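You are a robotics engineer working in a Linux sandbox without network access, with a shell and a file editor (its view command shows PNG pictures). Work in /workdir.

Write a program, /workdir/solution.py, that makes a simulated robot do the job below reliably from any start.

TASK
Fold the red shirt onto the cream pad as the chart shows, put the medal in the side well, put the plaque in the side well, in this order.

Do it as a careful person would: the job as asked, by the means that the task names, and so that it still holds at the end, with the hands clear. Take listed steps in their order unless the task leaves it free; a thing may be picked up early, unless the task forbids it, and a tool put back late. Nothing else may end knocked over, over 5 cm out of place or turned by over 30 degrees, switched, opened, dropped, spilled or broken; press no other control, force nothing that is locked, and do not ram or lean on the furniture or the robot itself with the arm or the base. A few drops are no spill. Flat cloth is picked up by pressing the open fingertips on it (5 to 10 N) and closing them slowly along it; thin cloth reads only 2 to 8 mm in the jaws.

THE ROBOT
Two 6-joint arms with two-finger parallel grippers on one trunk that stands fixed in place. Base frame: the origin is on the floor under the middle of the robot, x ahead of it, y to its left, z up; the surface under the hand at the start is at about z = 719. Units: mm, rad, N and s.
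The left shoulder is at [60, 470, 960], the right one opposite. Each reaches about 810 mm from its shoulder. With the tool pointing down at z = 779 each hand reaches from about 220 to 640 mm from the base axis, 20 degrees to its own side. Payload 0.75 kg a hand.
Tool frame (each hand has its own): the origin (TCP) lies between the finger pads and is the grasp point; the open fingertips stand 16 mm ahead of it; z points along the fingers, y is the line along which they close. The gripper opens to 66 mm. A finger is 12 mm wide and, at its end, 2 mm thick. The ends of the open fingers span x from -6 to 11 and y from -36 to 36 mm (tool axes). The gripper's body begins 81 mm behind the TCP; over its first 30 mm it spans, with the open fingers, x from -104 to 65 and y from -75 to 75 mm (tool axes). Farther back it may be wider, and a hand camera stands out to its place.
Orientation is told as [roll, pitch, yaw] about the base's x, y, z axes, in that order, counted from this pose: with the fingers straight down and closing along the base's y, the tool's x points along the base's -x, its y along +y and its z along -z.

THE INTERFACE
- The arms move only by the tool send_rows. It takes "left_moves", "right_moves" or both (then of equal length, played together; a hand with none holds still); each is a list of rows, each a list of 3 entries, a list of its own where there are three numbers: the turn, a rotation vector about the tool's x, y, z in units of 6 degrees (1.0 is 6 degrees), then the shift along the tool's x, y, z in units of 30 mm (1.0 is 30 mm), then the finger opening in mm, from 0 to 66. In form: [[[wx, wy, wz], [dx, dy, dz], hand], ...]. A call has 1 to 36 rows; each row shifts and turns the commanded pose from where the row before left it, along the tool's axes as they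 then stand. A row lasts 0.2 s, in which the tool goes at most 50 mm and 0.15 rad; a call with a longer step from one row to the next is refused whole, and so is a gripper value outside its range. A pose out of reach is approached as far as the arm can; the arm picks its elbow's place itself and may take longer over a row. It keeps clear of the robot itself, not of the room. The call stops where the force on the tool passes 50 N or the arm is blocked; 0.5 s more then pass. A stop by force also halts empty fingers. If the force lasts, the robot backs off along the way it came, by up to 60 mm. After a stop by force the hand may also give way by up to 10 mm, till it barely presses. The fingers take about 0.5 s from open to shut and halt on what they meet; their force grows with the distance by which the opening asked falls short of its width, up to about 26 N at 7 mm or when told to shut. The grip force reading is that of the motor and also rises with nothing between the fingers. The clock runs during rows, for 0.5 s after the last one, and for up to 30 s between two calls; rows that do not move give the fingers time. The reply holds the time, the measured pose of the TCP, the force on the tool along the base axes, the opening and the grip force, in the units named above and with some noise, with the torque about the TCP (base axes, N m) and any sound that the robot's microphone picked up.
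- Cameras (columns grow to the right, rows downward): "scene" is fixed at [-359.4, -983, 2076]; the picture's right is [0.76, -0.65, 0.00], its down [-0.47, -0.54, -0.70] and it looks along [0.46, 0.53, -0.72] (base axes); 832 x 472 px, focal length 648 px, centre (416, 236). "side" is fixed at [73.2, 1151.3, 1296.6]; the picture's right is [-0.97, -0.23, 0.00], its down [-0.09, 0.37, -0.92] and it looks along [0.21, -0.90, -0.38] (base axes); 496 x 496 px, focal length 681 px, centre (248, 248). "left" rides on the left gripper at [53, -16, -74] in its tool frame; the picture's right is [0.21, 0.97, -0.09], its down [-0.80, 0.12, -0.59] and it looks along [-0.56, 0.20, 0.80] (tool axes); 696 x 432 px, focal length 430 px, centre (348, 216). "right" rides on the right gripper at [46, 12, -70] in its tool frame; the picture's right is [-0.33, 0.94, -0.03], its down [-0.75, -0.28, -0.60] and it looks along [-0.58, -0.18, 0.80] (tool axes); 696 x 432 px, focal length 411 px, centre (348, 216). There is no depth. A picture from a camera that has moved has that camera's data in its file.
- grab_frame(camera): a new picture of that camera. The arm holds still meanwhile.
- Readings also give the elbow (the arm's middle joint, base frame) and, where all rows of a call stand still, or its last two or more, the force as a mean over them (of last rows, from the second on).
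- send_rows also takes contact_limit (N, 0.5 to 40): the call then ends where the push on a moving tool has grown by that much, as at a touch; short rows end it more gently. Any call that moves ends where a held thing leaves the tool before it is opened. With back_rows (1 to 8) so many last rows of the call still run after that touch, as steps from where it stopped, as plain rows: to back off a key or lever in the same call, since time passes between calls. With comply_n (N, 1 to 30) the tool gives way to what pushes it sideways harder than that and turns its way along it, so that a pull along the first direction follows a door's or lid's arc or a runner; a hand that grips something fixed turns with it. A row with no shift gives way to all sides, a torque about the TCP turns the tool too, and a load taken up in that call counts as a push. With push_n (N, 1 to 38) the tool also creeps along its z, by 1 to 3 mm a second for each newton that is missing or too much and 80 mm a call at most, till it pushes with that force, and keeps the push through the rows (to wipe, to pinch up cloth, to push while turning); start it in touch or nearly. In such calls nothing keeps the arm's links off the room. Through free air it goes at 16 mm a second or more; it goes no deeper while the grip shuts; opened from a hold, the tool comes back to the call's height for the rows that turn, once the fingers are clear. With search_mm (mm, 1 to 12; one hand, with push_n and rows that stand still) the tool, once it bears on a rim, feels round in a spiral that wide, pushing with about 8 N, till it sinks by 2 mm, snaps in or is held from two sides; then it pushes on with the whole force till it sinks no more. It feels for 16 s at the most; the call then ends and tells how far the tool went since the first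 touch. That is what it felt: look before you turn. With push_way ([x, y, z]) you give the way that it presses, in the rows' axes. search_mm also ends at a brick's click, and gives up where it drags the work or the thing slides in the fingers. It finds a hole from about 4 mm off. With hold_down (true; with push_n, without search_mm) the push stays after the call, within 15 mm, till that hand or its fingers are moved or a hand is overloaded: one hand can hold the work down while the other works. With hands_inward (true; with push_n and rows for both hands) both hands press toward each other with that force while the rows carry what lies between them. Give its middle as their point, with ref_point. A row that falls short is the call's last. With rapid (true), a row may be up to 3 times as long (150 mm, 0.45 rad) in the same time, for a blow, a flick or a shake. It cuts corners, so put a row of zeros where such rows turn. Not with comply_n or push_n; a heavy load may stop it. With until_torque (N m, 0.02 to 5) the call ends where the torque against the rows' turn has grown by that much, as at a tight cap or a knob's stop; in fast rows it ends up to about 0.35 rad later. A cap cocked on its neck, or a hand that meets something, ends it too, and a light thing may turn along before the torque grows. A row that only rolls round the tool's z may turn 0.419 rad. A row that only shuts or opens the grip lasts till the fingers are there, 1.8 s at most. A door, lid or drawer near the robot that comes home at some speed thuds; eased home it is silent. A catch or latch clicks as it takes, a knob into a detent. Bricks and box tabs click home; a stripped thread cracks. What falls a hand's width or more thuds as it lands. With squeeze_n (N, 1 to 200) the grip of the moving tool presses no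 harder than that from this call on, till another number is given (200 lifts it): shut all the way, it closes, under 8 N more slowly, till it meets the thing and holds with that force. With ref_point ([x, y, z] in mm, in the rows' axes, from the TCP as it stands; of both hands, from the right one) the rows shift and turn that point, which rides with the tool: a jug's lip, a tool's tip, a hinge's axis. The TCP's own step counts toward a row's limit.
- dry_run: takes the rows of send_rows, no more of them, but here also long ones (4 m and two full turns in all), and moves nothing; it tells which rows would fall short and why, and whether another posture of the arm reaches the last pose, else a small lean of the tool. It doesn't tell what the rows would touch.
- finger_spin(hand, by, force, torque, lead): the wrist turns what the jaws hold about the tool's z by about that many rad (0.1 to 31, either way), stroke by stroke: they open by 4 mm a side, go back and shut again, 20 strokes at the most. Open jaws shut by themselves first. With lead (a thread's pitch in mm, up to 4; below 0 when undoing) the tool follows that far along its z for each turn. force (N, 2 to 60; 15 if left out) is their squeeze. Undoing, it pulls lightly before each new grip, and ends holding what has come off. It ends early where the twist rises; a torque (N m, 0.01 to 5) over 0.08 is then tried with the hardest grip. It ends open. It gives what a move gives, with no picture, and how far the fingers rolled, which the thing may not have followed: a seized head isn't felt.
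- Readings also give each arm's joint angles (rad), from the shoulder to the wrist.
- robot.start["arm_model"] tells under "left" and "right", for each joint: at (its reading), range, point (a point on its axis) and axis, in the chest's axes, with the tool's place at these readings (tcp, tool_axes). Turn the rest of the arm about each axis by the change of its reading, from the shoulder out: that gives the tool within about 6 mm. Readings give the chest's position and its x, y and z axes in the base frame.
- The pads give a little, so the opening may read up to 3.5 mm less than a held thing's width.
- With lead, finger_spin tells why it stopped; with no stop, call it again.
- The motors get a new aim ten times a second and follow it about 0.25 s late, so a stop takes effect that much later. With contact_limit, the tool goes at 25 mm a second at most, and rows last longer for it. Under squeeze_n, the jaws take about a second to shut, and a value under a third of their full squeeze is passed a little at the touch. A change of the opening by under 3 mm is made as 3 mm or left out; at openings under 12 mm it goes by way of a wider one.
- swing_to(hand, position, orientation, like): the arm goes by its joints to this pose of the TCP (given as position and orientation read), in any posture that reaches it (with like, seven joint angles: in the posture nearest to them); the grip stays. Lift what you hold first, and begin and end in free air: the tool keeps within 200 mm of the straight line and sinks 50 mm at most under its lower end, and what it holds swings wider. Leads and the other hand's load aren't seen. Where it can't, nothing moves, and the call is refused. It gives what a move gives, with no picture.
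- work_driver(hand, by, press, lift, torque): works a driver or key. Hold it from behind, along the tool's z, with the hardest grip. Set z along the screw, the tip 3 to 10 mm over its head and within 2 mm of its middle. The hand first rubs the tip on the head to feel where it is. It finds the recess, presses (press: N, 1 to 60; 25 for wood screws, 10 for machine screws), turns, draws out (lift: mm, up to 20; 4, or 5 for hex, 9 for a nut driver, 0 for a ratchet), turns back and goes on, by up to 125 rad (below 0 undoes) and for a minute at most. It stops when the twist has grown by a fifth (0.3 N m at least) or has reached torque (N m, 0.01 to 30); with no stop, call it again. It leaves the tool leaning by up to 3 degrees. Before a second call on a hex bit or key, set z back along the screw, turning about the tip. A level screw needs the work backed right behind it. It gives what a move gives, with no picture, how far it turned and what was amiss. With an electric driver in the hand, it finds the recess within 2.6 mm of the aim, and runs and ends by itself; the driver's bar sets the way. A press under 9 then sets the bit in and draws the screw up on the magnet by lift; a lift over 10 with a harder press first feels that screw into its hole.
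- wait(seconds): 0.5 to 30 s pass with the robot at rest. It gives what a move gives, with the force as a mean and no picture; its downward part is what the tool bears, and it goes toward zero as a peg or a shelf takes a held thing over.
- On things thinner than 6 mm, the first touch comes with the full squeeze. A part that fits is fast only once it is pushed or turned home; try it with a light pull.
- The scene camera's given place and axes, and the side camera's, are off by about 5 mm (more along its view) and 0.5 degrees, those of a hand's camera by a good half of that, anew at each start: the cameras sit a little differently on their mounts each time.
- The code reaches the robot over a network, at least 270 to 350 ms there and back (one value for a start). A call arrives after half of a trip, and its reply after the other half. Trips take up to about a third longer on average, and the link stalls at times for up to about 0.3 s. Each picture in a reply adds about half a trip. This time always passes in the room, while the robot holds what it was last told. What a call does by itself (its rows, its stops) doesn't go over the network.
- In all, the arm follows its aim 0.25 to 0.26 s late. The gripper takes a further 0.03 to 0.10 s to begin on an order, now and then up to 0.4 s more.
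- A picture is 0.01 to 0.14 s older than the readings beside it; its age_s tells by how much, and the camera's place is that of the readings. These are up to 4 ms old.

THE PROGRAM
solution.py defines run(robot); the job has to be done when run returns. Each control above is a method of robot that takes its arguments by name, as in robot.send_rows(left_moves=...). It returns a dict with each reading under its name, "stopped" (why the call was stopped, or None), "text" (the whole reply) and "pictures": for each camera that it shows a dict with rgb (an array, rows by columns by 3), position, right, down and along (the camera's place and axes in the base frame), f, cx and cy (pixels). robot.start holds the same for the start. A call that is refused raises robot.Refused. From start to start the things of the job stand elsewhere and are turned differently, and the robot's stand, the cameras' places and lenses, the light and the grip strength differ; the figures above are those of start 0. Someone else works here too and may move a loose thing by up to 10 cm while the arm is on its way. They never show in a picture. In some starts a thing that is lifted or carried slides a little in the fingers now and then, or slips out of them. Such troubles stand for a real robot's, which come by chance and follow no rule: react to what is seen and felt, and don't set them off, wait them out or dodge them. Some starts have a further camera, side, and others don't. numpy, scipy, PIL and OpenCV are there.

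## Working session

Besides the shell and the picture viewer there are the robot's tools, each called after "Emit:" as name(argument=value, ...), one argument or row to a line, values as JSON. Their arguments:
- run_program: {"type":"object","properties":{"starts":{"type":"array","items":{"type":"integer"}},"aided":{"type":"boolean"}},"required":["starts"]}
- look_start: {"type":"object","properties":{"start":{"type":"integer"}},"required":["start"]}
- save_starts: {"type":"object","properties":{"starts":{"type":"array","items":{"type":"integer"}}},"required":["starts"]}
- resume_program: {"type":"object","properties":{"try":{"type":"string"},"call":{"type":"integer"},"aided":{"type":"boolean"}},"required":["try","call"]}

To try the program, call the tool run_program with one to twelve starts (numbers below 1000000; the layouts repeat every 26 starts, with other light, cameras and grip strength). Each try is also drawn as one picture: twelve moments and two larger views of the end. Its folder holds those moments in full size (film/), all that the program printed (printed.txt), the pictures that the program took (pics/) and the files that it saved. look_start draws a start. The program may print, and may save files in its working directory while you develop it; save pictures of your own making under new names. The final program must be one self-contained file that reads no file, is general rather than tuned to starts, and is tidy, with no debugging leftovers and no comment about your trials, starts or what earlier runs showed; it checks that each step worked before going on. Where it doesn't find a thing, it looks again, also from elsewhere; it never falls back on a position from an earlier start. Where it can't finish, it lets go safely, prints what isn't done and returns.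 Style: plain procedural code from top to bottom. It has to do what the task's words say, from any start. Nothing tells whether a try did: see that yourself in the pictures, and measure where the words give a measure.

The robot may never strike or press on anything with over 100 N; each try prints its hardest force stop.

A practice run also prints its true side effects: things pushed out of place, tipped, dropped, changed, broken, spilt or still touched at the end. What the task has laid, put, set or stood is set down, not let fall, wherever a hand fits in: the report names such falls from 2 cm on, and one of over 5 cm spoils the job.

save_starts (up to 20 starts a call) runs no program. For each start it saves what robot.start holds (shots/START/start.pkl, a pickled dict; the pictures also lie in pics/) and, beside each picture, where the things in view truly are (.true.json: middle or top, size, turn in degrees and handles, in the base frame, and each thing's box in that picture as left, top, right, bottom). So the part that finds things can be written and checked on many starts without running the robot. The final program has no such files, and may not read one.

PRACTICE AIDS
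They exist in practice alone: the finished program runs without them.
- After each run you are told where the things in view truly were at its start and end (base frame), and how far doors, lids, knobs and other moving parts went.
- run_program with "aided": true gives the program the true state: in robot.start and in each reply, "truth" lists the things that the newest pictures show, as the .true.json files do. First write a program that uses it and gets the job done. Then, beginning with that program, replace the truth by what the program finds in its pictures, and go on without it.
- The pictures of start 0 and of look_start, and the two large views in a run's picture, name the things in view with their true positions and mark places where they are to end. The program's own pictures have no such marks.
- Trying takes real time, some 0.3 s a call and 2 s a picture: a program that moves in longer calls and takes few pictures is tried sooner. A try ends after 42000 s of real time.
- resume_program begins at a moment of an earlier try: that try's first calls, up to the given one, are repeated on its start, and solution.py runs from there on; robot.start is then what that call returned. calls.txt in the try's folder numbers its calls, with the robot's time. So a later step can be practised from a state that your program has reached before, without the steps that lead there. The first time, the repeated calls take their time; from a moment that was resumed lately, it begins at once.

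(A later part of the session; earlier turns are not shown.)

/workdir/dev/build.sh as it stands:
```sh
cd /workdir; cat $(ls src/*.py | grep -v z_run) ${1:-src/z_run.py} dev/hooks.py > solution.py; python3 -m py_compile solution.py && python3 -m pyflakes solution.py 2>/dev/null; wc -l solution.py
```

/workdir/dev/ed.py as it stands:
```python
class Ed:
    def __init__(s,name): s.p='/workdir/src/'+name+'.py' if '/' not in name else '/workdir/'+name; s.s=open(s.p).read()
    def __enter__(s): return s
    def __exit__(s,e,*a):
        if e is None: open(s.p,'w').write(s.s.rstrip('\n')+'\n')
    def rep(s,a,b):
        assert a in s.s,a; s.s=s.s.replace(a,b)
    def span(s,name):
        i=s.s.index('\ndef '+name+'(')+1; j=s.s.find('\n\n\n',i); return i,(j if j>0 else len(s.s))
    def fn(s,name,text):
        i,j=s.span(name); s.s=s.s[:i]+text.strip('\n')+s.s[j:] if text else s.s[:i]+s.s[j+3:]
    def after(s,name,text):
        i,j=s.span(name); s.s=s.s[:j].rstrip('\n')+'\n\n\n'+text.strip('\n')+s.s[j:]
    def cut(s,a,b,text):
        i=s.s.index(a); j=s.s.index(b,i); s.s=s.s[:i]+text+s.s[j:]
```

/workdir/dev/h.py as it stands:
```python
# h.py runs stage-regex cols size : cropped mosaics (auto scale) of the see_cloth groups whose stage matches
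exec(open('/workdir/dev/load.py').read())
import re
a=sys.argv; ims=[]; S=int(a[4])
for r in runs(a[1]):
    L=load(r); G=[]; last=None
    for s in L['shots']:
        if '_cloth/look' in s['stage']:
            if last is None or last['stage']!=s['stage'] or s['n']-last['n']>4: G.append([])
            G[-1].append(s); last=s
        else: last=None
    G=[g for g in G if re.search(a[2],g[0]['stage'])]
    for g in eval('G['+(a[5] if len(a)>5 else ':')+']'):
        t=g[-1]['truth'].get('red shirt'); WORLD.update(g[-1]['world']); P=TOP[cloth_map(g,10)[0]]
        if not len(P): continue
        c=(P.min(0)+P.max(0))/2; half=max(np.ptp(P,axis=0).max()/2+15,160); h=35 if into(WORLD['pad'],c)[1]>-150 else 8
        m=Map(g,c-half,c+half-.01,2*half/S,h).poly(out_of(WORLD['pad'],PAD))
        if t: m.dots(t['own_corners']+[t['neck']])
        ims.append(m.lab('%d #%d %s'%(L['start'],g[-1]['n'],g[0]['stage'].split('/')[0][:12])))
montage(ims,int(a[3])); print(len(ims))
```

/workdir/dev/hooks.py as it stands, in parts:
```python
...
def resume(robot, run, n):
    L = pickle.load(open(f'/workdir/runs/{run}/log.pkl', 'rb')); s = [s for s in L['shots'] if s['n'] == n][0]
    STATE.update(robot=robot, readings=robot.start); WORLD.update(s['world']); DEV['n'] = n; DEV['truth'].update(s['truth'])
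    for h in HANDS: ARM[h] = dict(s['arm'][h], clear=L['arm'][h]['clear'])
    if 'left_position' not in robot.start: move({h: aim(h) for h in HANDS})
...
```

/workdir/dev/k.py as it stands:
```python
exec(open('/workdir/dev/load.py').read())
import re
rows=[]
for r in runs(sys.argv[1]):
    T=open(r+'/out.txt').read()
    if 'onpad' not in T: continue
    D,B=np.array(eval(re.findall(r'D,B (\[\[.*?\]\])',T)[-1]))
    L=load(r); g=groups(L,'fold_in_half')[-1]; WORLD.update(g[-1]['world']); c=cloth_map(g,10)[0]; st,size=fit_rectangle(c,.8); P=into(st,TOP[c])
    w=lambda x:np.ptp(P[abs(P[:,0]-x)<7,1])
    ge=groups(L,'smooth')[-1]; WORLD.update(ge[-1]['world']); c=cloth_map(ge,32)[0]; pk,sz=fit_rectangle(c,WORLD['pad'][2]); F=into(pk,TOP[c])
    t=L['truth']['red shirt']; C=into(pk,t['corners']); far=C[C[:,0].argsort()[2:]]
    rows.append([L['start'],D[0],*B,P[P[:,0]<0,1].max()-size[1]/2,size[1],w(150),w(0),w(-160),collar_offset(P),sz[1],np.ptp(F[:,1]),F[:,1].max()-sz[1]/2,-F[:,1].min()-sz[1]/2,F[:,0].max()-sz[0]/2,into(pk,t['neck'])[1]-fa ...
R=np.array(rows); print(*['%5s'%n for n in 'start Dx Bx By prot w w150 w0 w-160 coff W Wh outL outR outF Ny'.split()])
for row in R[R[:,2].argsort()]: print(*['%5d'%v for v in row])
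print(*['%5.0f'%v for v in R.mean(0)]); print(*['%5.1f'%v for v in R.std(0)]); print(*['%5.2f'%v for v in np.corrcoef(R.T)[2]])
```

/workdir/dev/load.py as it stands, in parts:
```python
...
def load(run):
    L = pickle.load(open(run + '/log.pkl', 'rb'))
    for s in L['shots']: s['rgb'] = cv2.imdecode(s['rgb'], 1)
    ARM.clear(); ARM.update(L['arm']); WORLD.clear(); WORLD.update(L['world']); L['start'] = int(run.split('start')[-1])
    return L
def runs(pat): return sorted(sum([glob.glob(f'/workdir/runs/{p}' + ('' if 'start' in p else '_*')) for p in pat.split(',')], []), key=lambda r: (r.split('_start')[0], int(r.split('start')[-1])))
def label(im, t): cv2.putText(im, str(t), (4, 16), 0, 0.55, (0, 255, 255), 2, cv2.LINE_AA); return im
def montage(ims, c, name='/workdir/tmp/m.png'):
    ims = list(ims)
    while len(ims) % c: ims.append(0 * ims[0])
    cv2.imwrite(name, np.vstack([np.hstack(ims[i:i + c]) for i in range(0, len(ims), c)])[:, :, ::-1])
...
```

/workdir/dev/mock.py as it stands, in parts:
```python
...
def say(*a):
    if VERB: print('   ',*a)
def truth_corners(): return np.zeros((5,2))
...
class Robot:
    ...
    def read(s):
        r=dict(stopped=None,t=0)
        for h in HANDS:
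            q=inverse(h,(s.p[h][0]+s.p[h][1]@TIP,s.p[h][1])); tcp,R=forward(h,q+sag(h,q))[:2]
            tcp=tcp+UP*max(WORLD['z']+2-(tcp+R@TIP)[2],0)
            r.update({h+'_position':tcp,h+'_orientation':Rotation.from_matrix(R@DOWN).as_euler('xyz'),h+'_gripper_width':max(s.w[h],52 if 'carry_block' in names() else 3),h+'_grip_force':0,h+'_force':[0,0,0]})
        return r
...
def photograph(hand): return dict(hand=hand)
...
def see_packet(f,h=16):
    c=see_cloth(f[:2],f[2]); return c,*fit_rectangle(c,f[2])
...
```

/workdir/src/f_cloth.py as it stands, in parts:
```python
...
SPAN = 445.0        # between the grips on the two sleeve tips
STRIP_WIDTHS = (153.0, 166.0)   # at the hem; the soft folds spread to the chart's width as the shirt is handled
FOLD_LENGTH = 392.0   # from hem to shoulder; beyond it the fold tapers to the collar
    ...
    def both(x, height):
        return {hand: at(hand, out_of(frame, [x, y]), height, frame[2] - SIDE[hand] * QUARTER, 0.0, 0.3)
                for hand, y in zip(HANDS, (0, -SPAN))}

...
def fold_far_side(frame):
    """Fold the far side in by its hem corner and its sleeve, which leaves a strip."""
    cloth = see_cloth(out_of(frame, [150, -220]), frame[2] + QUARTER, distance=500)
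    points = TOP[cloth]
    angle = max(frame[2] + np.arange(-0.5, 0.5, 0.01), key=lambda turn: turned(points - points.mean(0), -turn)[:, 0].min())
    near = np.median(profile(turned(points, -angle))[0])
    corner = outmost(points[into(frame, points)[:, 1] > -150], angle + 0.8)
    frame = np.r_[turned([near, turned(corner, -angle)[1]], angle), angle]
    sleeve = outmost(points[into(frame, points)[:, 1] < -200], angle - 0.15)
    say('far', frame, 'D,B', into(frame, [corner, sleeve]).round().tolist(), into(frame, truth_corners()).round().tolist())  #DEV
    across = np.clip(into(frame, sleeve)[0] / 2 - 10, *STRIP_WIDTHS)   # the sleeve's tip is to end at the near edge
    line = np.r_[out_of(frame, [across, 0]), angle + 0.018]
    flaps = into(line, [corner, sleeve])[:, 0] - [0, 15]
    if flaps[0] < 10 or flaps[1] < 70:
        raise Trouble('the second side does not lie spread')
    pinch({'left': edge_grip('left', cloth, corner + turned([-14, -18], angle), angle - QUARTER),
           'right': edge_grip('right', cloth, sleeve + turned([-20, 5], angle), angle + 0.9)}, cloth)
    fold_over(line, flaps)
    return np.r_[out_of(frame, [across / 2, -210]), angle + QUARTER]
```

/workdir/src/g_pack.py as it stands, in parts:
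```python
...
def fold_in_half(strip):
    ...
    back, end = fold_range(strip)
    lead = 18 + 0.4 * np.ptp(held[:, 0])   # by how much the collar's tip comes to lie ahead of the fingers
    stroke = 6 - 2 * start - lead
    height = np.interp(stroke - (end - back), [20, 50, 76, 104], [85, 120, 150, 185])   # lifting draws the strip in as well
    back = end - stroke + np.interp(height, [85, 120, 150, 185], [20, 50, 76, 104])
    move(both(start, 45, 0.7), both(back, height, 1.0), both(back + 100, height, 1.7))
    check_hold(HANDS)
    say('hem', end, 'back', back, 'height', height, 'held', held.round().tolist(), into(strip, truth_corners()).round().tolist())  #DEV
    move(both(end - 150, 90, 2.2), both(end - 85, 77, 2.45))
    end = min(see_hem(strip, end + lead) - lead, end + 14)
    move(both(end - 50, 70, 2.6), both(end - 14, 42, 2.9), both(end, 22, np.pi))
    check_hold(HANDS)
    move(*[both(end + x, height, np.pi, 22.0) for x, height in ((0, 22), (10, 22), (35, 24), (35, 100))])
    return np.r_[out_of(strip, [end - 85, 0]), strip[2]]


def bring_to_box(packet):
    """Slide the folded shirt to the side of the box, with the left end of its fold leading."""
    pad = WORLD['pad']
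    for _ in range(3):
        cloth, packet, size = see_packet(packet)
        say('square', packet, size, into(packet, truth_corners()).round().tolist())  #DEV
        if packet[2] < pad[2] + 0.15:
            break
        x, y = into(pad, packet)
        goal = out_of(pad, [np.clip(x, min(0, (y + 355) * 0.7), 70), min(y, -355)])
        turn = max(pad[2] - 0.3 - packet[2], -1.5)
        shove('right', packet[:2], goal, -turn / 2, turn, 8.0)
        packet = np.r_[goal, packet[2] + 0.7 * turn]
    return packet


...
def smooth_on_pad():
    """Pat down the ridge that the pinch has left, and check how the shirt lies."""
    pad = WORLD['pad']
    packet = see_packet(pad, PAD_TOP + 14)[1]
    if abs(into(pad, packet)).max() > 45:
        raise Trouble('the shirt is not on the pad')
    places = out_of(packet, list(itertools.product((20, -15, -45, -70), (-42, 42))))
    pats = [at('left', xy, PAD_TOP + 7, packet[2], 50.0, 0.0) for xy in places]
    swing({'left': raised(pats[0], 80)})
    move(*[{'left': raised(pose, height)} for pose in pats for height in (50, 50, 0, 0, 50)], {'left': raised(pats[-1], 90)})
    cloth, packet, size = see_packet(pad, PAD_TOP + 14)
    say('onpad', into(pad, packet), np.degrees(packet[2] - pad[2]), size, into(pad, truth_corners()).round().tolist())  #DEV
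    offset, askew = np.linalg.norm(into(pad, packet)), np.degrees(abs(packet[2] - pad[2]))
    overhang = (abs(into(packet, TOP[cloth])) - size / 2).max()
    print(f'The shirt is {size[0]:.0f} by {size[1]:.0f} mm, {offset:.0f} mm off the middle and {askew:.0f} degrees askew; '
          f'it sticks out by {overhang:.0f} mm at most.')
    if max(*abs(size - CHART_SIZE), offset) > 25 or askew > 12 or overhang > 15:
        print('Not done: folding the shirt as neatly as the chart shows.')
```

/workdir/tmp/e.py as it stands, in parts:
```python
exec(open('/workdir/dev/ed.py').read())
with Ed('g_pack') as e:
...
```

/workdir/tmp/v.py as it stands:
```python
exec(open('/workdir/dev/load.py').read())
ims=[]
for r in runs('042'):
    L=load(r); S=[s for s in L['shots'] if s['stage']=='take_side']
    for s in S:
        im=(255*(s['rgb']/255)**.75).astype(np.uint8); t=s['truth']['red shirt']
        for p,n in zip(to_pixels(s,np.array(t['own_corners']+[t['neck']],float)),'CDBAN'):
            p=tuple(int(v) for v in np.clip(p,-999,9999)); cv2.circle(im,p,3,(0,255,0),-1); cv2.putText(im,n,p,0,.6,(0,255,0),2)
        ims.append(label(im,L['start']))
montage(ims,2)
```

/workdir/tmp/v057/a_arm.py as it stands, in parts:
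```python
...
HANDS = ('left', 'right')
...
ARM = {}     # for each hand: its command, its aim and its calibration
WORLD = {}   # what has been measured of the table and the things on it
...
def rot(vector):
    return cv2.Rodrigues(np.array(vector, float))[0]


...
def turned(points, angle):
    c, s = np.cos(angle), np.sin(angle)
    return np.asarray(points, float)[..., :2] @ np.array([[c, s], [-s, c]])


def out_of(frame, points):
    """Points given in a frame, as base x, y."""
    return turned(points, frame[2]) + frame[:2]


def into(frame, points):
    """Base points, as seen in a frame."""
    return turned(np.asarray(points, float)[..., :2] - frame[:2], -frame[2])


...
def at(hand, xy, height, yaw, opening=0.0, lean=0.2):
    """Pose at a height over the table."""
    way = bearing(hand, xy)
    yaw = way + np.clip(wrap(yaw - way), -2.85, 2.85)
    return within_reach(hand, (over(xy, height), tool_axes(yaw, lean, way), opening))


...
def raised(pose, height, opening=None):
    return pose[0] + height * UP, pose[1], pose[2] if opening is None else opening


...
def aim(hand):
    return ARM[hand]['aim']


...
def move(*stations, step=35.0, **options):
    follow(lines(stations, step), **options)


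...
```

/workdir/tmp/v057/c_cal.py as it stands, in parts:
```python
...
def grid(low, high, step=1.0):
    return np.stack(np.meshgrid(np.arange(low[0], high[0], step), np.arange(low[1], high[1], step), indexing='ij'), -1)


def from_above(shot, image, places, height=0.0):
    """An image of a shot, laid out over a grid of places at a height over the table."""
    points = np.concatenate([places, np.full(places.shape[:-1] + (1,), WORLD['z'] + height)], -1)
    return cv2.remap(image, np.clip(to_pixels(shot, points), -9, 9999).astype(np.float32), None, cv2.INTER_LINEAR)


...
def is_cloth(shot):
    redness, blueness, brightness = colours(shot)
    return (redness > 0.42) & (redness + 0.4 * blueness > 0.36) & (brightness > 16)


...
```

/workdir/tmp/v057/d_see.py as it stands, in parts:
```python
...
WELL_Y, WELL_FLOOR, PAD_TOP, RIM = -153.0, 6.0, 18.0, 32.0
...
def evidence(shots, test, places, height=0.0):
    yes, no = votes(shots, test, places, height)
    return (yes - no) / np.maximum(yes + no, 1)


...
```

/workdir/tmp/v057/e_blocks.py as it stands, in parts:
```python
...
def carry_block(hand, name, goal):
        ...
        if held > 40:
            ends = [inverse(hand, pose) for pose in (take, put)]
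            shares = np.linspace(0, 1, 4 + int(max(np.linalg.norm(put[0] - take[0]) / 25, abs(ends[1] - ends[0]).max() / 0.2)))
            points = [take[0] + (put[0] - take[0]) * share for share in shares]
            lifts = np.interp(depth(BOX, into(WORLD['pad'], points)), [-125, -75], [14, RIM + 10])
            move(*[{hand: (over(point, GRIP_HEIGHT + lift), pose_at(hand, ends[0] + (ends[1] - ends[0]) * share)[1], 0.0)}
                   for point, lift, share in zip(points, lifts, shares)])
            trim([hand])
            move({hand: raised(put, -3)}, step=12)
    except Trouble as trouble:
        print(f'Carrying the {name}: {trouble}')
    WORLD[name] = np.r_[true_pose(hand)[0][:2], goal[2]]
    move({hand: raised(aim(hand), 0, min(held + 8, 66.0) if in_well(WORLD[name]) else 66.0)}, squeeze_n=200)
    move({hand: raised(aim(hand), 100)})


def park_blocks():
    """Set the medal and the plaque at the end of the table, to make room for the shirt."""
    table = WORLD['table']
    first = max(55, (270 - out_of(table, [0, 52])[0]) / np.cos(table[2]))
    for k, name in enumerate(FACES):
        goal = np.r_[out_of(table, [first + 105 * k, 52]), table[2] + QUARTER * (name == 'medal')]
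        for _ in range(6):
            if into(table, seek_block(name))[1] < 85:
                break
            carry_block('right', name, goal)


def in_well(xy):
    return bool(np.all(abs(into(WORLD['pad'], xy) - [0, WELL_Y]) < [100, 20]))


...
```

```bash
cd /workdir && grep "^#" runs/059_start450/out.txt | tail -9 | cut -c1-220; grep -h "^seehem" runs/059*/out.txt | cut -c1-150; python3 dev/v.py 059; python3 dev/u.py 059; python3 dev/k.py 059; python3 dev/r.py 059 300 4
```

```text
#25 shot 15 right park_blocks/carry_block S [[344,-24,727],[405,-16,726],[408,-90,726],[400,103,726],[455,-4,726]] top 789
#26 t51 r85 park_blocks/carry_block/move | r [ 320 -260   39] e[-2 -5 -2] F[1 0 0] w66.0 
#27 t52 r86 park_blocks/carry_block/move | r [ 318 -257    5] e[-4 -3 -1] F[-1 -1  1] w66.0 
#28 t55 r87 park_blocks/carry_block/move | r [ 318 -256    4] e[-4 -2 -2] F[-1 -1  1] w50.3 
#29 t58 r89 park_blocks/carry_block/move | r [ 278 -425   23] e[1 4 3] F[ 2  0 -2] w50.3 
#30 t59 r90 park_blocks/carry_block/move | r [ 276 -430    2] e[-1 -1 -1] F[-2  1  9] w50.7 
#31 t60 r91 park_blocks/carry_block/move | r [ 275 -433    1] e[0 0 0] F[ 0  0 -1] w57.1 {'stops so far': '1, the hardest at 50 N', 'stopped in row 1 (right hand)': 'the force on the tool passed its limit at 50 N (the re
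#32 t62 r92 withdraw/move | l [328 419 277] e[-2 -1  0] F[ 0  0 -1] w66.0 | r [ 277 -432  111] e[1 1 1] F[ 1 -1 -1] w66.0 {'stops so far': '1, the hardest at 50 N'}
#33 t64 r93 withdraw/swing | l [328 419 277] e[-2 -1  0] F[0 0 0] w66.0 | r [ 328 -418  279] e[-2  2  1] F[ 0  0 -1] w66.0 {'stops so far': '1, the hardest at 50 N'}
seehem 81.81508333621846 89.81508333621846 36.603516 -41.8125 [[96.0, 49.0], [80.0, -23.0], [-48.0, 1.0], [-80.0, -25.0], [-28.0, -6.0]]
seehem 86.92822402484745 100.92822402484745 25.0 -26.5 [[97.0, 41.0], [78.0, -10.0], [-64.0, 18.0], [-97.0, 30.0], [-49.0, -13.0]]
seehem 66.65189052042362 76.65189052042362 32.0 -28.804688 [[84.0, 30.0], [79.0, -28.0], [-62.0, -6.0], [-74.0, -31.0], [-43.0, -16.0]]
seehem 69.44256768916101 69.44256768916101 25.011719 -36.0 [[74.0, 72.0], [73.0, 15.0], [-36.0, 51.0], [-55.0, -29.0], [-49.0, -9.0]]
seehem 69.45044448883095 67.45044448883095 28.0 -33.99121 [[70.0, 49.0], [60.0, 7.0], [-32.0, 53.0], [-69.0, -58.0], [-50.0, -18.0]]
seehem 81.0202625406233 87.0202625406233 30.454102 -31.666992 [[91.0, 38.0], [82.0, -11.0], [-33.0, 63.0], [-66.0, -45.0], [-38.0, -12.0]]
seehem 91.35113715608844 107.35113715608844 42.299805 -11.150391 [[100.0, 32.0], [81.0, -26.0], [-3.0, 44.0], [-53.0, -37.0], [-35.0, -0.0]]
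seehem 23.47805002546876 37.47805002546876 34.0 -23.75 [[37.0, 37.0], [21.0, 20.0], [-113.0, 8.0], [-97.0, -43.0], [-118.0, -8.0]]
seehem 80.2202625406233 84.2202625406233 21.65625 -27.78125 [[86.0, 69.0], [87.0, -5.0], [-34.0, 58.0], [-52.0, -39.0], [-36.0, -20.0]]
seehem 94.71381638180378 124.71381638180378 43.234375 18.423828 [[114.0, 19.0], [95.0, -19.0], [-1.0, 45.0], [-41.0, -62.0], [-20.0, -5.0]]
seehem 67.43160299175194 73.43160299175194 24.105469 -23.0 [[70.0, 21.0], [78.0, -46.0], [-68.0, 69.0], [-48.0, -41.0], [-47.0, -31.0]]
start   FLx   FLy   NLx   NLy   NRx   NRy   FRx   FRy aSide aFold    cx    cy    Nx    Ny    Hx    Hy    hx    hy    sx    sy    pk   pad
  463   112    56  -101    83  -113   -87    83  -107    -6    -3   -12    -8    82     1    95    -8   -88    78    15  -341   -15   -10
  455   110    79  -106    90  -103   -86   107   -99    -3     1    -7     0    90    -1   107    15   -87    85   -34  -409     0     9
  446   110    92  -106    93   -98   -78   112   -96    -2     2    -8     6    78    20   108    15   -85    89     0  -422    -8     3
  459    97    91   -95    79   -90   -76   104   -95     0     1     3    -2    80   -19    98    18   -81    64  -103  -495    -3    17
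  466   101    78   -97    78   -93   -90   109   -96     0     1    -3    -6    94   -29   106   -28   -80    83  -147  -409     4    -3
  457   105    88   -99    90  -101   -89    98   -92     0     0    -8     0    88     9    95     4   -82    86    16  -335   -12    -9
  453    96   104  -104    94   -98   -86    91   -96     0     1    -5     4    91    -6    97    34   -85    80     5  -385    -9    -6
  443   101    94   -93    79   -92   -88   100  -101     0     0     0   -10    97   -12   102    10   -78    68   -16  -456    -4    -2
  461    96   100  -101    90   -97   -70   110   -76     0     1    -4     5    94   -11   100    20   -79    77   -41  -370     2    11
  444    64   110  -103    94  -111   -70    91   -82     0    -2   -19     3    93    -9    73    36   -74    81     1  -391     1   -11
  449   106   100   -97    91   -93   -87   119   -85     1     1     1     0    95   -13   109    24   -83    78    18  -528   -16    -9
  454   100    91  -101    88   -99   -83   103   -94    -1     0    -6    -1    90    -7   100    13   -83    79   -26  -413    -6    -1
  7.5  12.5  14.4   4.2   6.1   7.1   7.0  10.3   8.5   2.2   2.0   6.1   5.6   6.3  13.1   9.6  17.9   3.8   7.0  51.5  57.6   6.9   9.3
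-0.37 -0.52  0.87  0.36  0.20  0.54  0.22  0.40  0.71  1.00  0.38  0.33  0.32  0.65 -0.45 -0.09  0.45  0.72 -0.20 -0.09 -0.41  0.27 -0.04
-0.20 -0.26  0.61 -0.65  0.84 -0.06  0.59  0.28  0.64  0.32  0.39 -0.27  1.00 -0.15  0.37 -0.09  0.64  0.02  0.47  0.26  0.09  0.08  0.17
 start      L    NH0    g-N  gl-gr      h  hem-e   slid    NH2    NH3    NH4    Ny0    Ny1    Ny2    Ny3    Ny4
   443    415   -419     19      9     85     28   -119     -1     -3     -5      4    -10    -25    -33    -23
   444    409   -409     27     35     85     32   -113    -29     16     20     -5    -18    -43    -56    -45
   449    426   -424     19     28     85     33   -142     -7     -6    -14    -20    -52    -49    -52    -38
   453    426   -422     17     16     85     20   -143     -2     -3     -7    -10    -42    -52    -53    -41
   459    423   -422     28     39     85     39   -183    -57    -49    -17      8    -28    -53    -59    -37
   457    422   -421     25      8     85     19   -115      2      4     -6     12     -2     -9    -13      4
   463    422   -420     17     17     85     34   -107     -7     -5    -12    -11      0    -18    -18     11
   461    419   -416      8     18    102     31   -126     -5     -9     -5    -26    -49    -30    -38    -32
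   466    421   -423     18     24    103     33   -141     -6     -8    -12    -12    -13    -19    -23      0
   455    428   -427     22     20    106     31   -125     -7     -8    -17    -21    -22    -32    -38    -18
   446    420   -418     14      9    127     37   -128    -20    -22    -29    -19    -13    -21    -25      4
   454    421   -420     19     20     94     30   -131    -12     -8     -9     -9    -22    -32    -37    -19
   7.5    5.1    4.7    5.6    9.9   13.6    6.0   20.1   16.5   15.7   11.6   12.1   17.2   14.5   15.5   20.2
 -0.24  -0.66   0.68   0.31   0.30  -0.56  -0.33   0.37   0.03   0.69   1.00   0.24  -0.00  -0.16  -0.30  -0.47
start    Dx    Bx    By  prot     w  w150    w0 w-160  coff     W    Wh  outL  outR  outF    Ny
  444   238   306  -306     6   165   172   159   166     3   185   200     6     7    10   -24
  459   223   320  -322    10   152   150   153   166     6   174   196     1    20    18   -16
  457   221   329  -321     5   165   170   164   173    14   181   185     2     1     7    11
  443   231   333  -331     1   170   177   170   162    11   196   208     4     7     6    -9
  463   239   333  -319     5   165   164   167   173     7   179   193    11     2     7    25
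  446   225   342  -317     1   170   172   169   166    -8   188   206    10     7     6    23
  461   229   342  -324     4   162   158   164   168    -8   180   194     3     9     8   -22
  453   231   343  -324     5   163   158   164   173     0   196   212     1    14     5   -10
  455   239   346  -321     2   169   170   168   172    -8   180   192     7     4     3     8
  466   219   348  -309    11   164   161   164   172   -18   178   187     2     6    16   -20
  449   239   351  -321     1   174   178   173   175    -7   197   212     1    13     5   -20
  454   230   336  -320     5   166   167   165   170    -1   185   199     5     9     9    -5
  7.5   7.3  12.8   6.6   3.4   5.5   8.4   5.1   4.0   9.8   7.6   9.1   3.4   5.5   4.4  18.0
 0.26 -0.03  1.00 -0.30 -0.34  0.47  0.09  0.69  0.48 -0.64  0.27  0.15 -0.09 -0.06 -0.35  0.12
 443 hull 205x209 c(  3,-10) a  0 fill 0.89 | med 196x196 c(  2, -9) a  1 out(far,l,near,r) [7 4 2 9] | vs target [ -3   5 -11  25] | N [96 -7] top 38
 444 hull 222x201 c(-10, 11) a  3 fill 0.86 | med 206x185 c(-13, 10) a  4 out(far,l,near,r) [11  7  6  7] | vs target [-5 27 11 -4] | N [108 -31] top 36
 446 hull 226x208 c(  3,  6) a  0 fill 0.88 | med 219x188 c(  3,  4) a  1 out(far,l,near,r) [ 3 11  3  8] | vs target [ 7 21  1  6] | N [70 17] top 29
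 449 hull 216x213 c(  7, -6) a  2 fill 0.90 | med 208x197 c(  7,  0) a  2 out(far,l,near,r) [ 3  1  3 14] | vs target [ 8 14 -7 20] | N [ 81 -15] top 30
059_start450 none
 453 hull 217x212 c( -1, -1) a  3 fill 0.90 | med 209x196 c( -1,  5) a  3 out(far,l,near,r) [ 3  1  4 15] | vs target [ 1 21  3 13] | N [ 94 -19] top 32
 455 hull 220x191 c( -1,  3) a -2 fill 0.93 | med 213x180 c(  0,  0) a -1 out(far,l,near,r) [3 7 4 4] | vs target [1 7 1 6] | N [88 -1] top 27
 457 hull 224x186 c( -4,  2) a  0 fill 0.93 | med 211x181 c( -5,  1) a  0 out(far,l,near,r) [8 2 4 2] | vs target [-2  5  6  1] | N [95  6] top 41
 459 hull 220x196 c( 12, -8) a  3 fill 0.83 | med 200x174 c(  3,  1) a  2 out(far,l,near,r) [18  1  2 20] | vs target [16  3 -9 13] | N [ 76 -21] top 46
 461 hull 220x191 c(  2,  4) a  0 fill 0.90 | med 204x180 c(  0,  6) a  1 out(far,l,near,r) [8 2 4 9] | vs target [ 2 10 -2  1] | N [ 99 -21] top 34
 463 hull 223x192 c( -5, -5) a -7 fill 0.90 | med 213x179 c( -9, -9) a -7 out(far,l,near,r) [ 7 10  1  2] | vs target [ 1 -1 10 22] | N [84 22] top 43
 466 hull 219x189 c(  3, -8) a  1 fill 0.89 | med 205x178 c(  0, -6) a  0 out(far,l,near,r) [12  3  5  6] | vs target [ 5 -4 -3 13] | N [ 92 -17] top 41
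```

View /workdir/tmp/m.png

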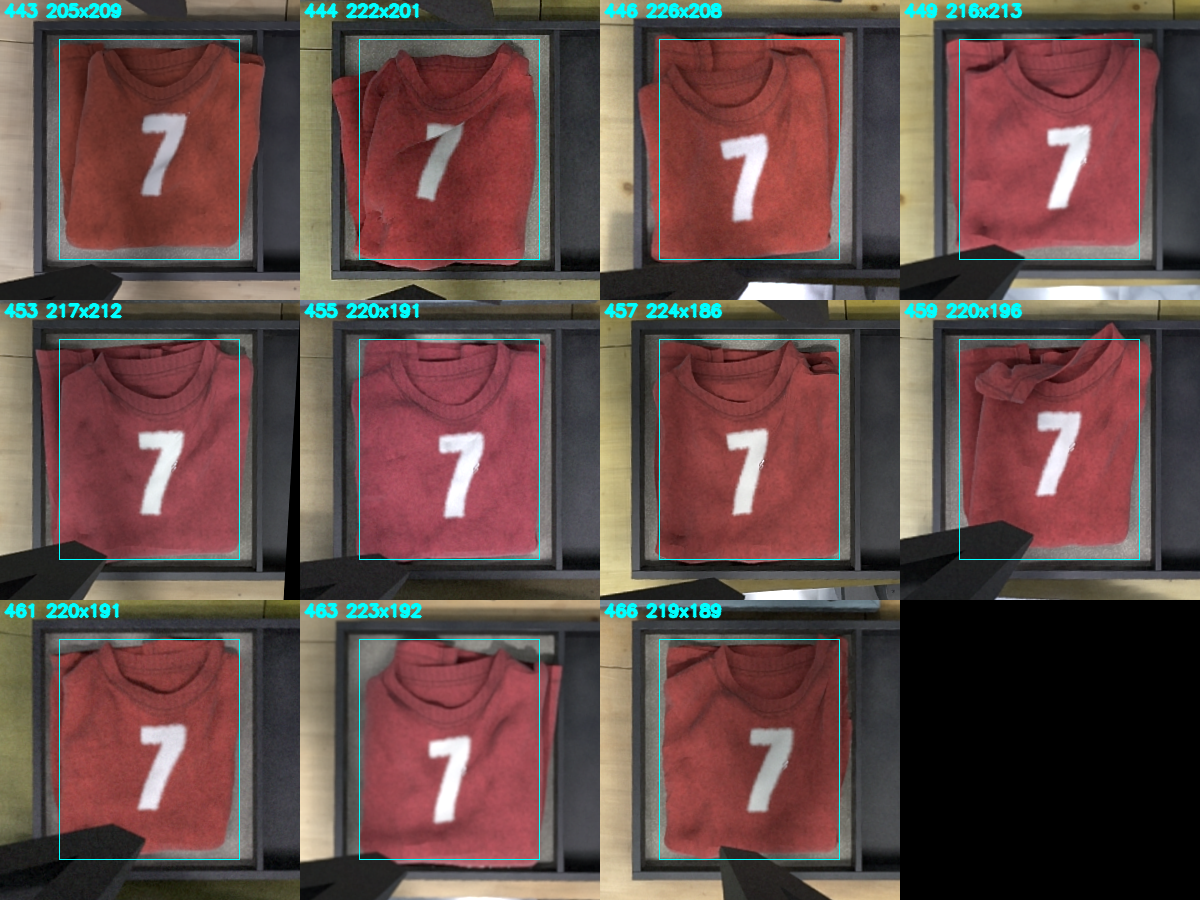

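```bash
cd /workdir && python3 dev/h.py 059_start444,059_start459,059_start449 'lay_across|fold_far|fold_in_half|bring_to_box' 4 320 ':4'; for s in 444 449 459; do grep "^half\|^hem\|^P,C\|^far" runs/059_start$s/out.txt | cut -c1-130; grep "fold_in_half" runs/059_start$s/out.txt | grep -v shot | tail -2 | cut -c1-160; done
```

```text
12
P,C [[3.0, 3.0], [391.0, 1.0]] [[385.0, -56.0], [363.0, -189.0], [67.0, -297.0], [153.0, -72.0], [-20.0, -55.0]]
far [297.24 104.98   0.02] D,B [[238.0, 0.0], [306.0, -306.0]] [[44.0, 7.0], [222.0, -11.0], [302.0, -312.0], [65.0, -228.0], [81.
half [489.63 -35.25   0.86] [409.92 165.76] [[209.0, 27.0], [191.0, -26.0], [-109.0, 32.0], [-21.0, 21.0], [-209.0, -5.0]]
hem 55.0 back -261.62869080747856 height 85.0 held [[-164.0, 72.0], [-199.0, -74.0]] [[96.0, 40.0], [78.0, -9.0], [-169.0, 23.0], 
#165 t320 r1383 fold_in_half/move | l [480  48  20] e[ 0  0 -2] F[-3  2  1] w3.4 | r [614 -35  24] e[0 0 2] F[0 0 1] w2.2 
#166 t327 r1466 fold_in_half/move | l [505  73  99] e[ 1 -1 -1] F[-1  0 -2] w22.3 | r [636  -5  99] e[ 0  3 -1] F[ 0  0 -1] w22.3 
P,C [[16.0, 8.0], [422.0, 2.0]] [[415.0, -57.0], [410.0, -207.0], [95.0, -318.0], [86.0, -133.0], [-2.0, -76.0]]
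far [338.33 165.59  -0.14] D,B [[239.0, 0.0], [351.0, -321.0]] [[53.0, 11.0], [232.0, 6.0], [341.0, -323.0], [134.0, -317.0], [95.
half [501.13 -26.29   0.85] [426.34 174.72] [[219.0, 41.0], [212.0, -11.0], [-128.0, 77.0], [-106.0, -25.0], [-209.0, -5.0]]
hem 40.0 back -296.6585843909056 height 85.0 held [[-176.0, 77.0], [-204.0, -80.0]] [[74.0, 72.0], [72.0, 20.0], [-151.0, 55.0], [
#171 t347 r1525 fold_in_half/move | l [470  41  25] e[ 1 -2  3] F[ 0 -1  2] w3.2 | r [604 -47  23] e[-1  5  1] F[1 0 0] w3.1 
#172 t354 r1615 fold_in_half/move | l [491  67  97] e[-1 -2 -3] F[ 0  0 -2] w22.1 | r [630 -24  97] e[ 1  2 -3] F[ 0  0 -2] w22.0 
P,C [[17.0, 2.0], [396.0, 7.0]] [[393.0, -53.0], [375.0, -207.0], [49.0, -292.0], [71.0, -150.0], [4.0, -57.0]]
far [346.8  114.05   0.07] D,B [[223.0, -0.0], [320.0, -322.0]] [[63.0, 14.0], [224.0, 2.0], [314.0, -325.0], [147.0, -319.0], [71
half [532.54  13.61   0.86] [423.63 152.56] [[221.0, 15.0], [203.0, 1.0], [-126.0, 70.0], [-114.0, -26.0], [-210.0, 16.0]]
hem -10.0 back -325.8741163851679 height 85.0 held [[-162.0, 77.0], [-201.0, -70.0]] [[37.0, 37.0], [21.0, 21.0], [-175.0, 27.0], 
#176 t335 r1454 fold_in_half/move | l [480  42  29] e[ 3 -6  7] F[-2  1  1] w4.6 | r [610 -29  20] e[-2  2 -2] F[1 1 1] w2.3 
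#177 t342 r1534 fold_in_half/move | l [502  73 103] e[ 3 -2  3] F[-1  1 -2] w21.4 | r [636  -2  98] e[ 1  3 -2] F[ 0  0 -2] w22.4 
```

View /workdir/tmp/m.png

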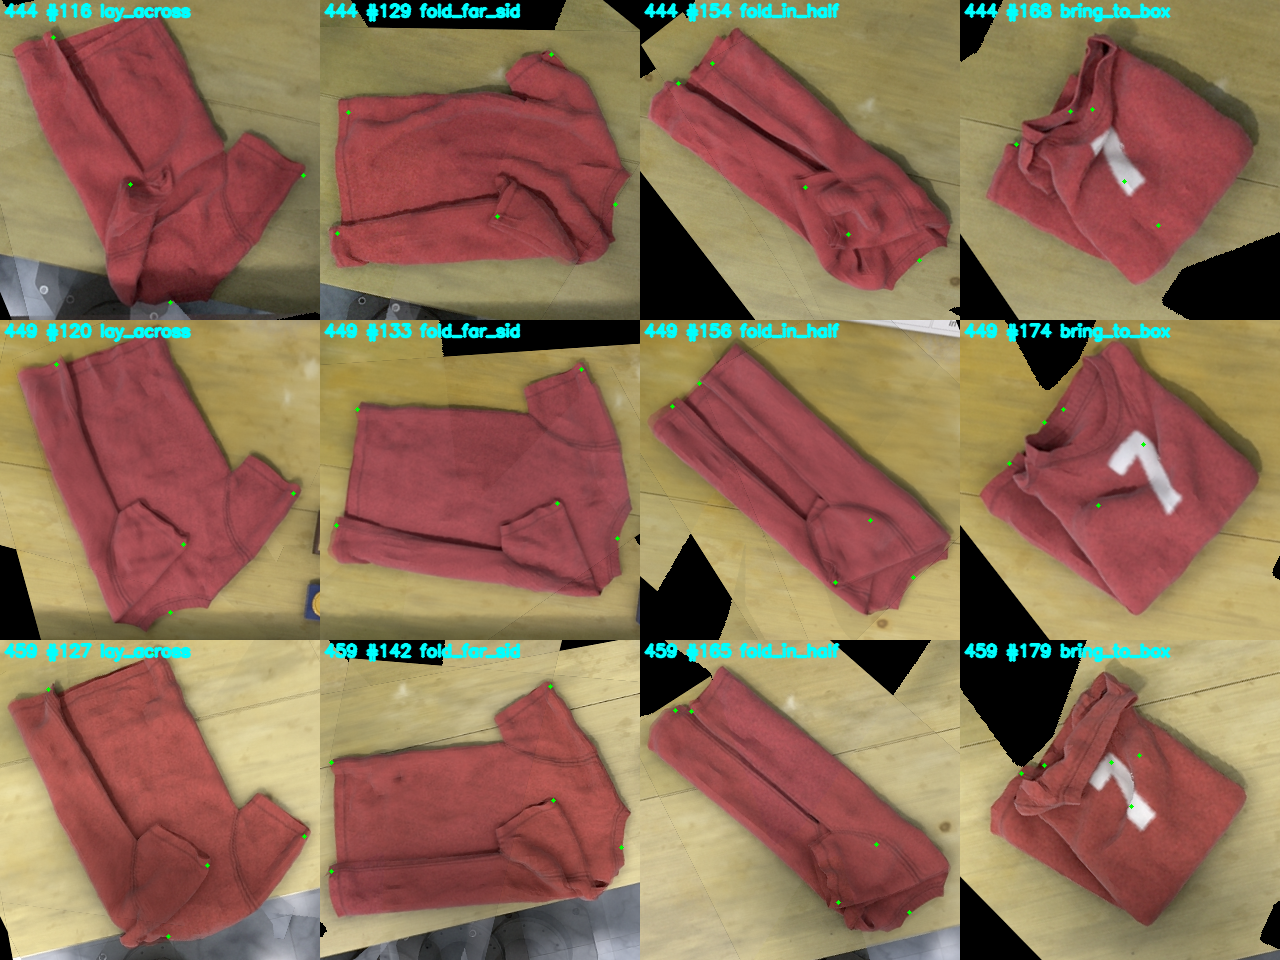

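```bash
cd /workdir && cat > dev/j.py <<'EOF'
exec(open('/workdir/dev/load.py').read())
import re
ims=[]
for r in runs(sys.argv[1]):
    T=open(r+'/out.txt').read()
    if 'seehem' not in T: continue
    L=load(r); g=[s for s in L['shots'] if 'see_hem' in s['stage']]; WORLD.update(g[-1]['world'])
    st=np.array([float(v) for v in re.findall(r'\nhalf \[(.*?)\]',T)[-1].split()]); ex=float(re.findall(r'\nseehem ([-\d.]+)',T)[-1])
    G=grid((ex-140,-150),(ex+60,150),1.25); two=[]
    for s in g:
        im=from_above(s,(s['rgb']/ARM[s['hand']]['cast']*(0.5+0.5*ARM[s['hand']]['clear'][...,None])).astype(np.float32),out_of(st,G),6)
        two.append((255*np.clip(im/200,0,1)**.8).astype(np.uint8)[::-1,::-1])
    ims.append(label(np.hstack(two).copy(),L['start']))
montage(ims,3)
EOF
python3 dev/j.py 059
```

```text
(no output)
```

View /workdir/tmp/m.png

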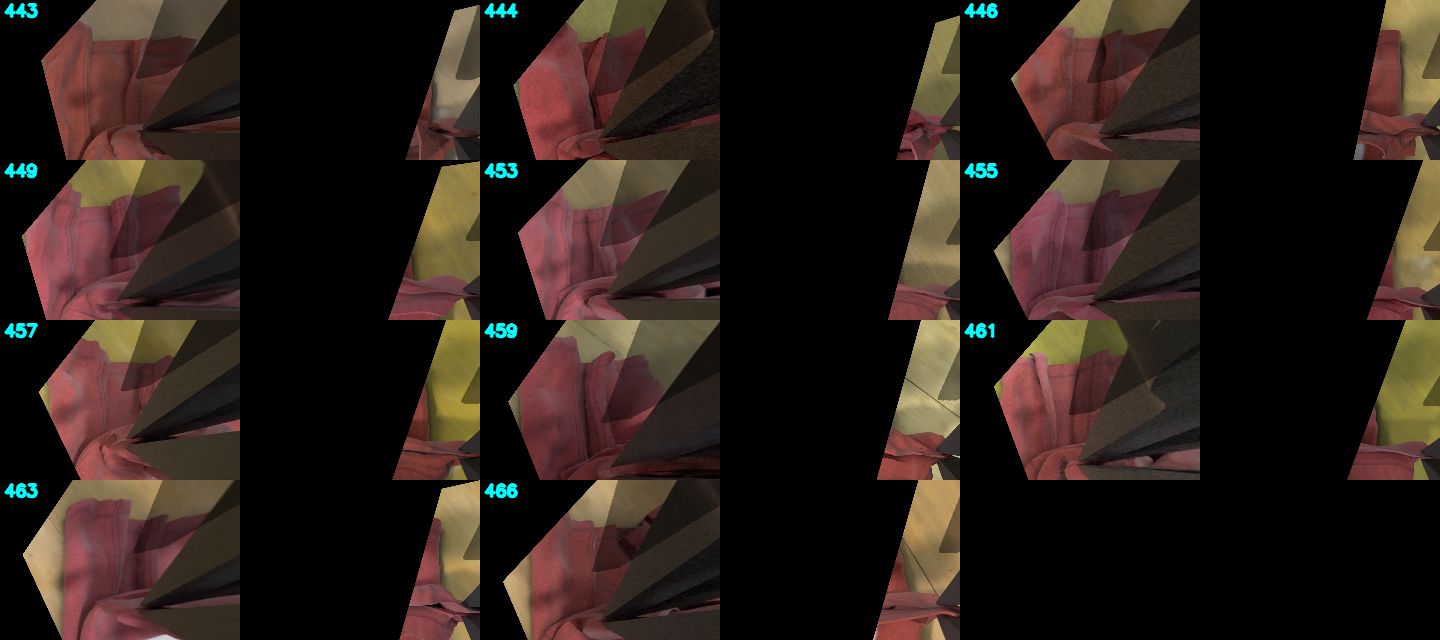

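```bash
cd /workdir && cat > dev/i.py <<'EOF'
import re,glob,sys,itertools,numpy as np
np.set_printoptions(precision=2,suppress=True,linewidth=200)
rows=[]
for r in sorted(glob.glob('/workdir/runs/'+sys.argv[1]+'_*')):
    T=open(r+'/out.txt').read()
    if 'onpad' not in T: continue
    m=re.findall(r'\nhem ([-\d.]+) back ([-\d.]+) height ([-\d.]+) held (\[\[.*?\]\]) (\[\[.*\]\])',T)[-1]
    end,back,h=map(float,m[:3]); held=np.array(eval(m[3])); t1=np.array(eval(m[4]))
    last=lambda k,i=-1: np.array(eval(re.findall('\n'+k+r' .*?(\[\[.*\]\])',T)[i]))
    t0=last('half'); t2=last('square',0); t3=last('packet'); t4=last('onpad')
    f=lambda k:[float(v) for v in k.split()]
    st,size=map(f,re.findall(r'\nhalf \[(.*?)\] \[(.*?)\]',T)[-1]); hd,s0=map(f,re.findall(r'\nheld \[(.*?)\] start \[(.*?)\]',T)[-1])
    nh=lambda t:t[4,0]-t[:2,0].mean(); ny=lambda t:t[4,1]-t[:2,1].mean()
    rows.append(dict(start=int(r.split('start')[-1]),new=int(r.split('/')[-1][:3])>56,d=held[0,0]-held[1,0],h=h,back=back,N0=t0[4,1],w=size[1],ang=st[2],sx=s0[0],sy=s0[1],hx=hd[0],hy=hd[1],gy=held[:,1].mean(),nh=nh(t3),shoves=T.count('\nsquare'),
      swing=t1[:2,1].mean()-t0[:2,1].mean(),fold=ny(t3)-ny(t0),tow=ny(t4)-ny(t3),S=ny(t4)-ny(t0)))
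D={k:np.array([r[k] for r in rows],float) for k in rows[0]}
for y,c in (('swing','d h back N0 w ang gy'),('fold','d h back N0 w ang gy swing'),('tow','new d h N0 w sx sy hx hy nh fold'),('S','new d h back N0 w ang gy sx sy'),('S','new d h back N0 w ang gy sx sy swing')):
    print(y,'mean %.1f sd %.1f'%(D[y].mean(),D[y].std()), 'new: %.1f'%D[y][D['new']>0].mean())
    for n in (1,2,3):
        res=[]
        for cc in itertools.combinations(c.split(),n):
            A=np.array([D[k] for k in cc]+[np.ones(len(rows))]).T; w=np.linalg.lstsq(A,D[y],rcond=None)[0]; res.append(((A@w-D[y]).std().round(1),cc,w))
        print('   ',*min(res,key=lambda a:a[0]))
EOF
python3 dev/i.py '05[5679]'
```

```text
swing mean 1.1 sd 11.7 new: 3.0
    11.1 ('d',) [ 0.38 -4.44]
    10.9 ('d', 'N0') [ 0.51  0.2  -5.87]
    10.8 ('d', 'N0', 'w') [  0.52   0.2    0.27 -50.5 ]
fold mean -24.4 sd 14.7 new: -23.7
    9.5 ('swing',) [ -0.95 -23.34]
    8.5 ('N0', 'swing') [ -0.36  -0.96 -24.16]
    8.4 ('d', 'N0', 'swing') [ -0.21  -0.45  -0.91 -21.34]
tow mean 23.1 sd 7.5 new: 23.1
    7.2 ('nh',) [-0.11 22.59]
    6.9 ('nh', 'fold') [-0.11  0.14 25.95]
    6.7 ('d', 'N0', 'nh') [-0.29 -0.25 -0.12 26.15]
S mean -1.2 sd 18.1 new: -0.6
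    17.1 ('N0',) [-0.48 -2.34]
    15.5 ('d', 'N0') [-0.91 -0.88  9.88]
    15.2 ('d', 'N0', 'w') [-0.93 -0.88 -0.45 82.61]
S mean -1.2 sd 18.1 new: -0.6
    11.2 ('swing',) [-1.21  0.06]
    9.4 ('N0', 'swing') [-0.51 -1.23 -1.12]
    9.0 ('new', 'N0', 'swing') [ 5.37 -0.5  -1.27 -3.68]
```

```bash
cd /workdir && mkdir -p tmp/v059 && cp src/*.py tmp/v059/ && python3 - <<'EOF'
exec(open('dev/ed.py').read())
with Ed('f_cloth') as e:
    e.rep("(153.0, 166.0)","(153.0, 164.0)"); e.rep("[0] / 2 - 10,","[0] / 2 - 11,")
with Ed('e_blocks') as e:
    e.rep("move({hand: raised(put, -3)}, step=12)","move({hand: raised(put, -2)}, step=12)")
    e.cut("    move({hand: raised(aim(hand), 0, min(held + 8","\n\n\ndef park_blocks",'''    opening = min(held + 8, 66.0) if in_well(WORLD[name]) else 66.0
    try:
        move({hand: raised(aim(hand), 0, opening)})
    except Trouble:
        move({hand: raised(aim(hand), 4, opening)})
    move({hand: raised(aim(hand), 100)}, squeeze_n=200)''')
with Ed('g_pack') as e:
    e.fn('see_hem','''
def hem_shift(strip, corner):
    """How far the hem's right corner lies off this place in the strip's frame, as seen past the shut fingers."""
    shifts = grid((-55, -40), (45, 130), 2)
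    places = out_of(strip, shifts + corner)
    left, right = (photograph(hand) for hand in HANDS)
    seen = evidence([left], is_cloth, places, 8.0) + from_above(right, 2 * is_cloth(right).astype(np.float32) - 1, places, 8.0)
    enclosed = seen[:, ::-1].cumsum(0).cumsum(1)[:, ::-1]
    say('seehem', *corner, shifts.reshape(-1, 2)[enclosed.argmax()], enclosed.max(), into(strip, truth_corners()).round().tolist())  #DEV
    return np.clip(shifts.reshape(-1, 2)[enclosed.argmax()], -28, [18, 28]) * (enclosed.max() > 200)
''')
    e.cut("    move(both(end - 150, 90, 2.2), both(end - 85","    move(both(end - 50, 70",'''    halt = both(end - 85, 77, 2.45)
    point, R, _ = halt['right']
    halt['right'] = point, rot([*turned([0.38, 0], strip[2]), 0]) @ R, 0.0   # leaning so, its camera shows the hem's corner
    move(both(end - 150, 90, 2.2), halt)
    end, aside = hem_shift(strip, [end + lead, local[local[:, 0] > size[0] / 2 - 55, 1].min()]) + [end, aside]
''')
    e.cut('    """Pat down the ridge',"    pad = WORLD['pad']\n    packet = see",'    """Pat down the ridge that the pinch has left, stroke the collar flat, and check how the shirt lies."""\n')
    e.cut("    swing({'left': raised(pats[0], 80)})","    cloth, packet, size = see_packet(pad, PAD_TOP + 14)",'''    stroke = [at('left', out_of(packet, [x, 0]), PAD_TOP + height, packet[2], 60.0, 0.0)
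              for x, height in ((20, 57), (35, 24), (115, 24), (115, 100))]
    swing({'left': raised(pats[0], 80)})
    move(*[{'left': raised(pose, height)} for pose in pats for height in (50, 50, 0, 0, 50)], *[{'left': pose} for pose in stroke])
''')
EOF
cat > tmp/t1.py <<'EOF'
def run0(robot):
    resume(robot,'059_start459',NN)
    smooth_on_pad()
EOF
grep "smooth" runs/059_start459/out.txt | cut -c1-200; sh dev/build.sh; timeout 500 python3 dev/mock.py 2>&1 | tail -5 | cut -c1-200
```

```text
#209 t403 r1973 smooth_on_pad/see_packet/shoot_cloth/look/swing | l [367 533 346] e[-2  2 -2] F[-2 -1 -2] w66.0 
#210 shot 64 left smooth_on_pad/see_packet/shoot_cloth/look S [[447,590,755],[447,562,762],[359,525,758],[391,481,756],[439,535,783]] top 792
#211 t405 r1975 smooth_on_pad/see_packet/shoot_cloth/look/swing | l [275 571 351] e[-3 -1  3] F[1 2 1] w66.0 
#212 shot 65 left smooth_on_pad/see_packet/shoot_cloth/look S [[447,590,755],[447,562,762],[359,525,758],[391,481,756],[439,535,783]] top 792
#213 t408 r1977 smooth_on_pad/swing | l [390 498 103] e[-5  2 -2] F[ 0 -1  2] w50.2 
#216 t425 r2094 smooth_on_pad/move | l [282 548 116] e[-1  0  1] F[-1  0 -2] w50.2 
#217 t427 r2095 smooth_on_pad/see_packet/shoot_cloth/look/swing | l [366 532 348] e[-3  1  0] F[ 1  1 -2] w66.0 
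#218 shot 66 left smooth_on_pad/see_packet/shoot_cloth/look S [[447,590,755],[447,562,761],[357,522,754],[391,481,756],[441,535,782]] top 789
#219 t430 r2097 smooth_on_pad/see_packet/shoot_cloth/look/swing | l [277 571 350] e[-1 -1  2] F[1 1 0] w66.0 
#220 shot 67 left smooth_on_pad/see_packet/shoot_cloth/look S [[447,590,755],[447,562,761],[357,522,754],[391,481,756],[441,535,782]] top 789
1520 solution.py
22 calls 86 rows 559 {'turn_strip short left': -7}
FAIL 'rgb' [('votes', 21), ('is_cloth', 42), ('colours', 36)]
24 calls 95 rows 609 {'lay_by_sleeves short right': -100}
FAIL 'rgb' [('votes', 21), ('is_cloth', 42), ('colours', 36)]
25 calls 86 rows 566 {}
```

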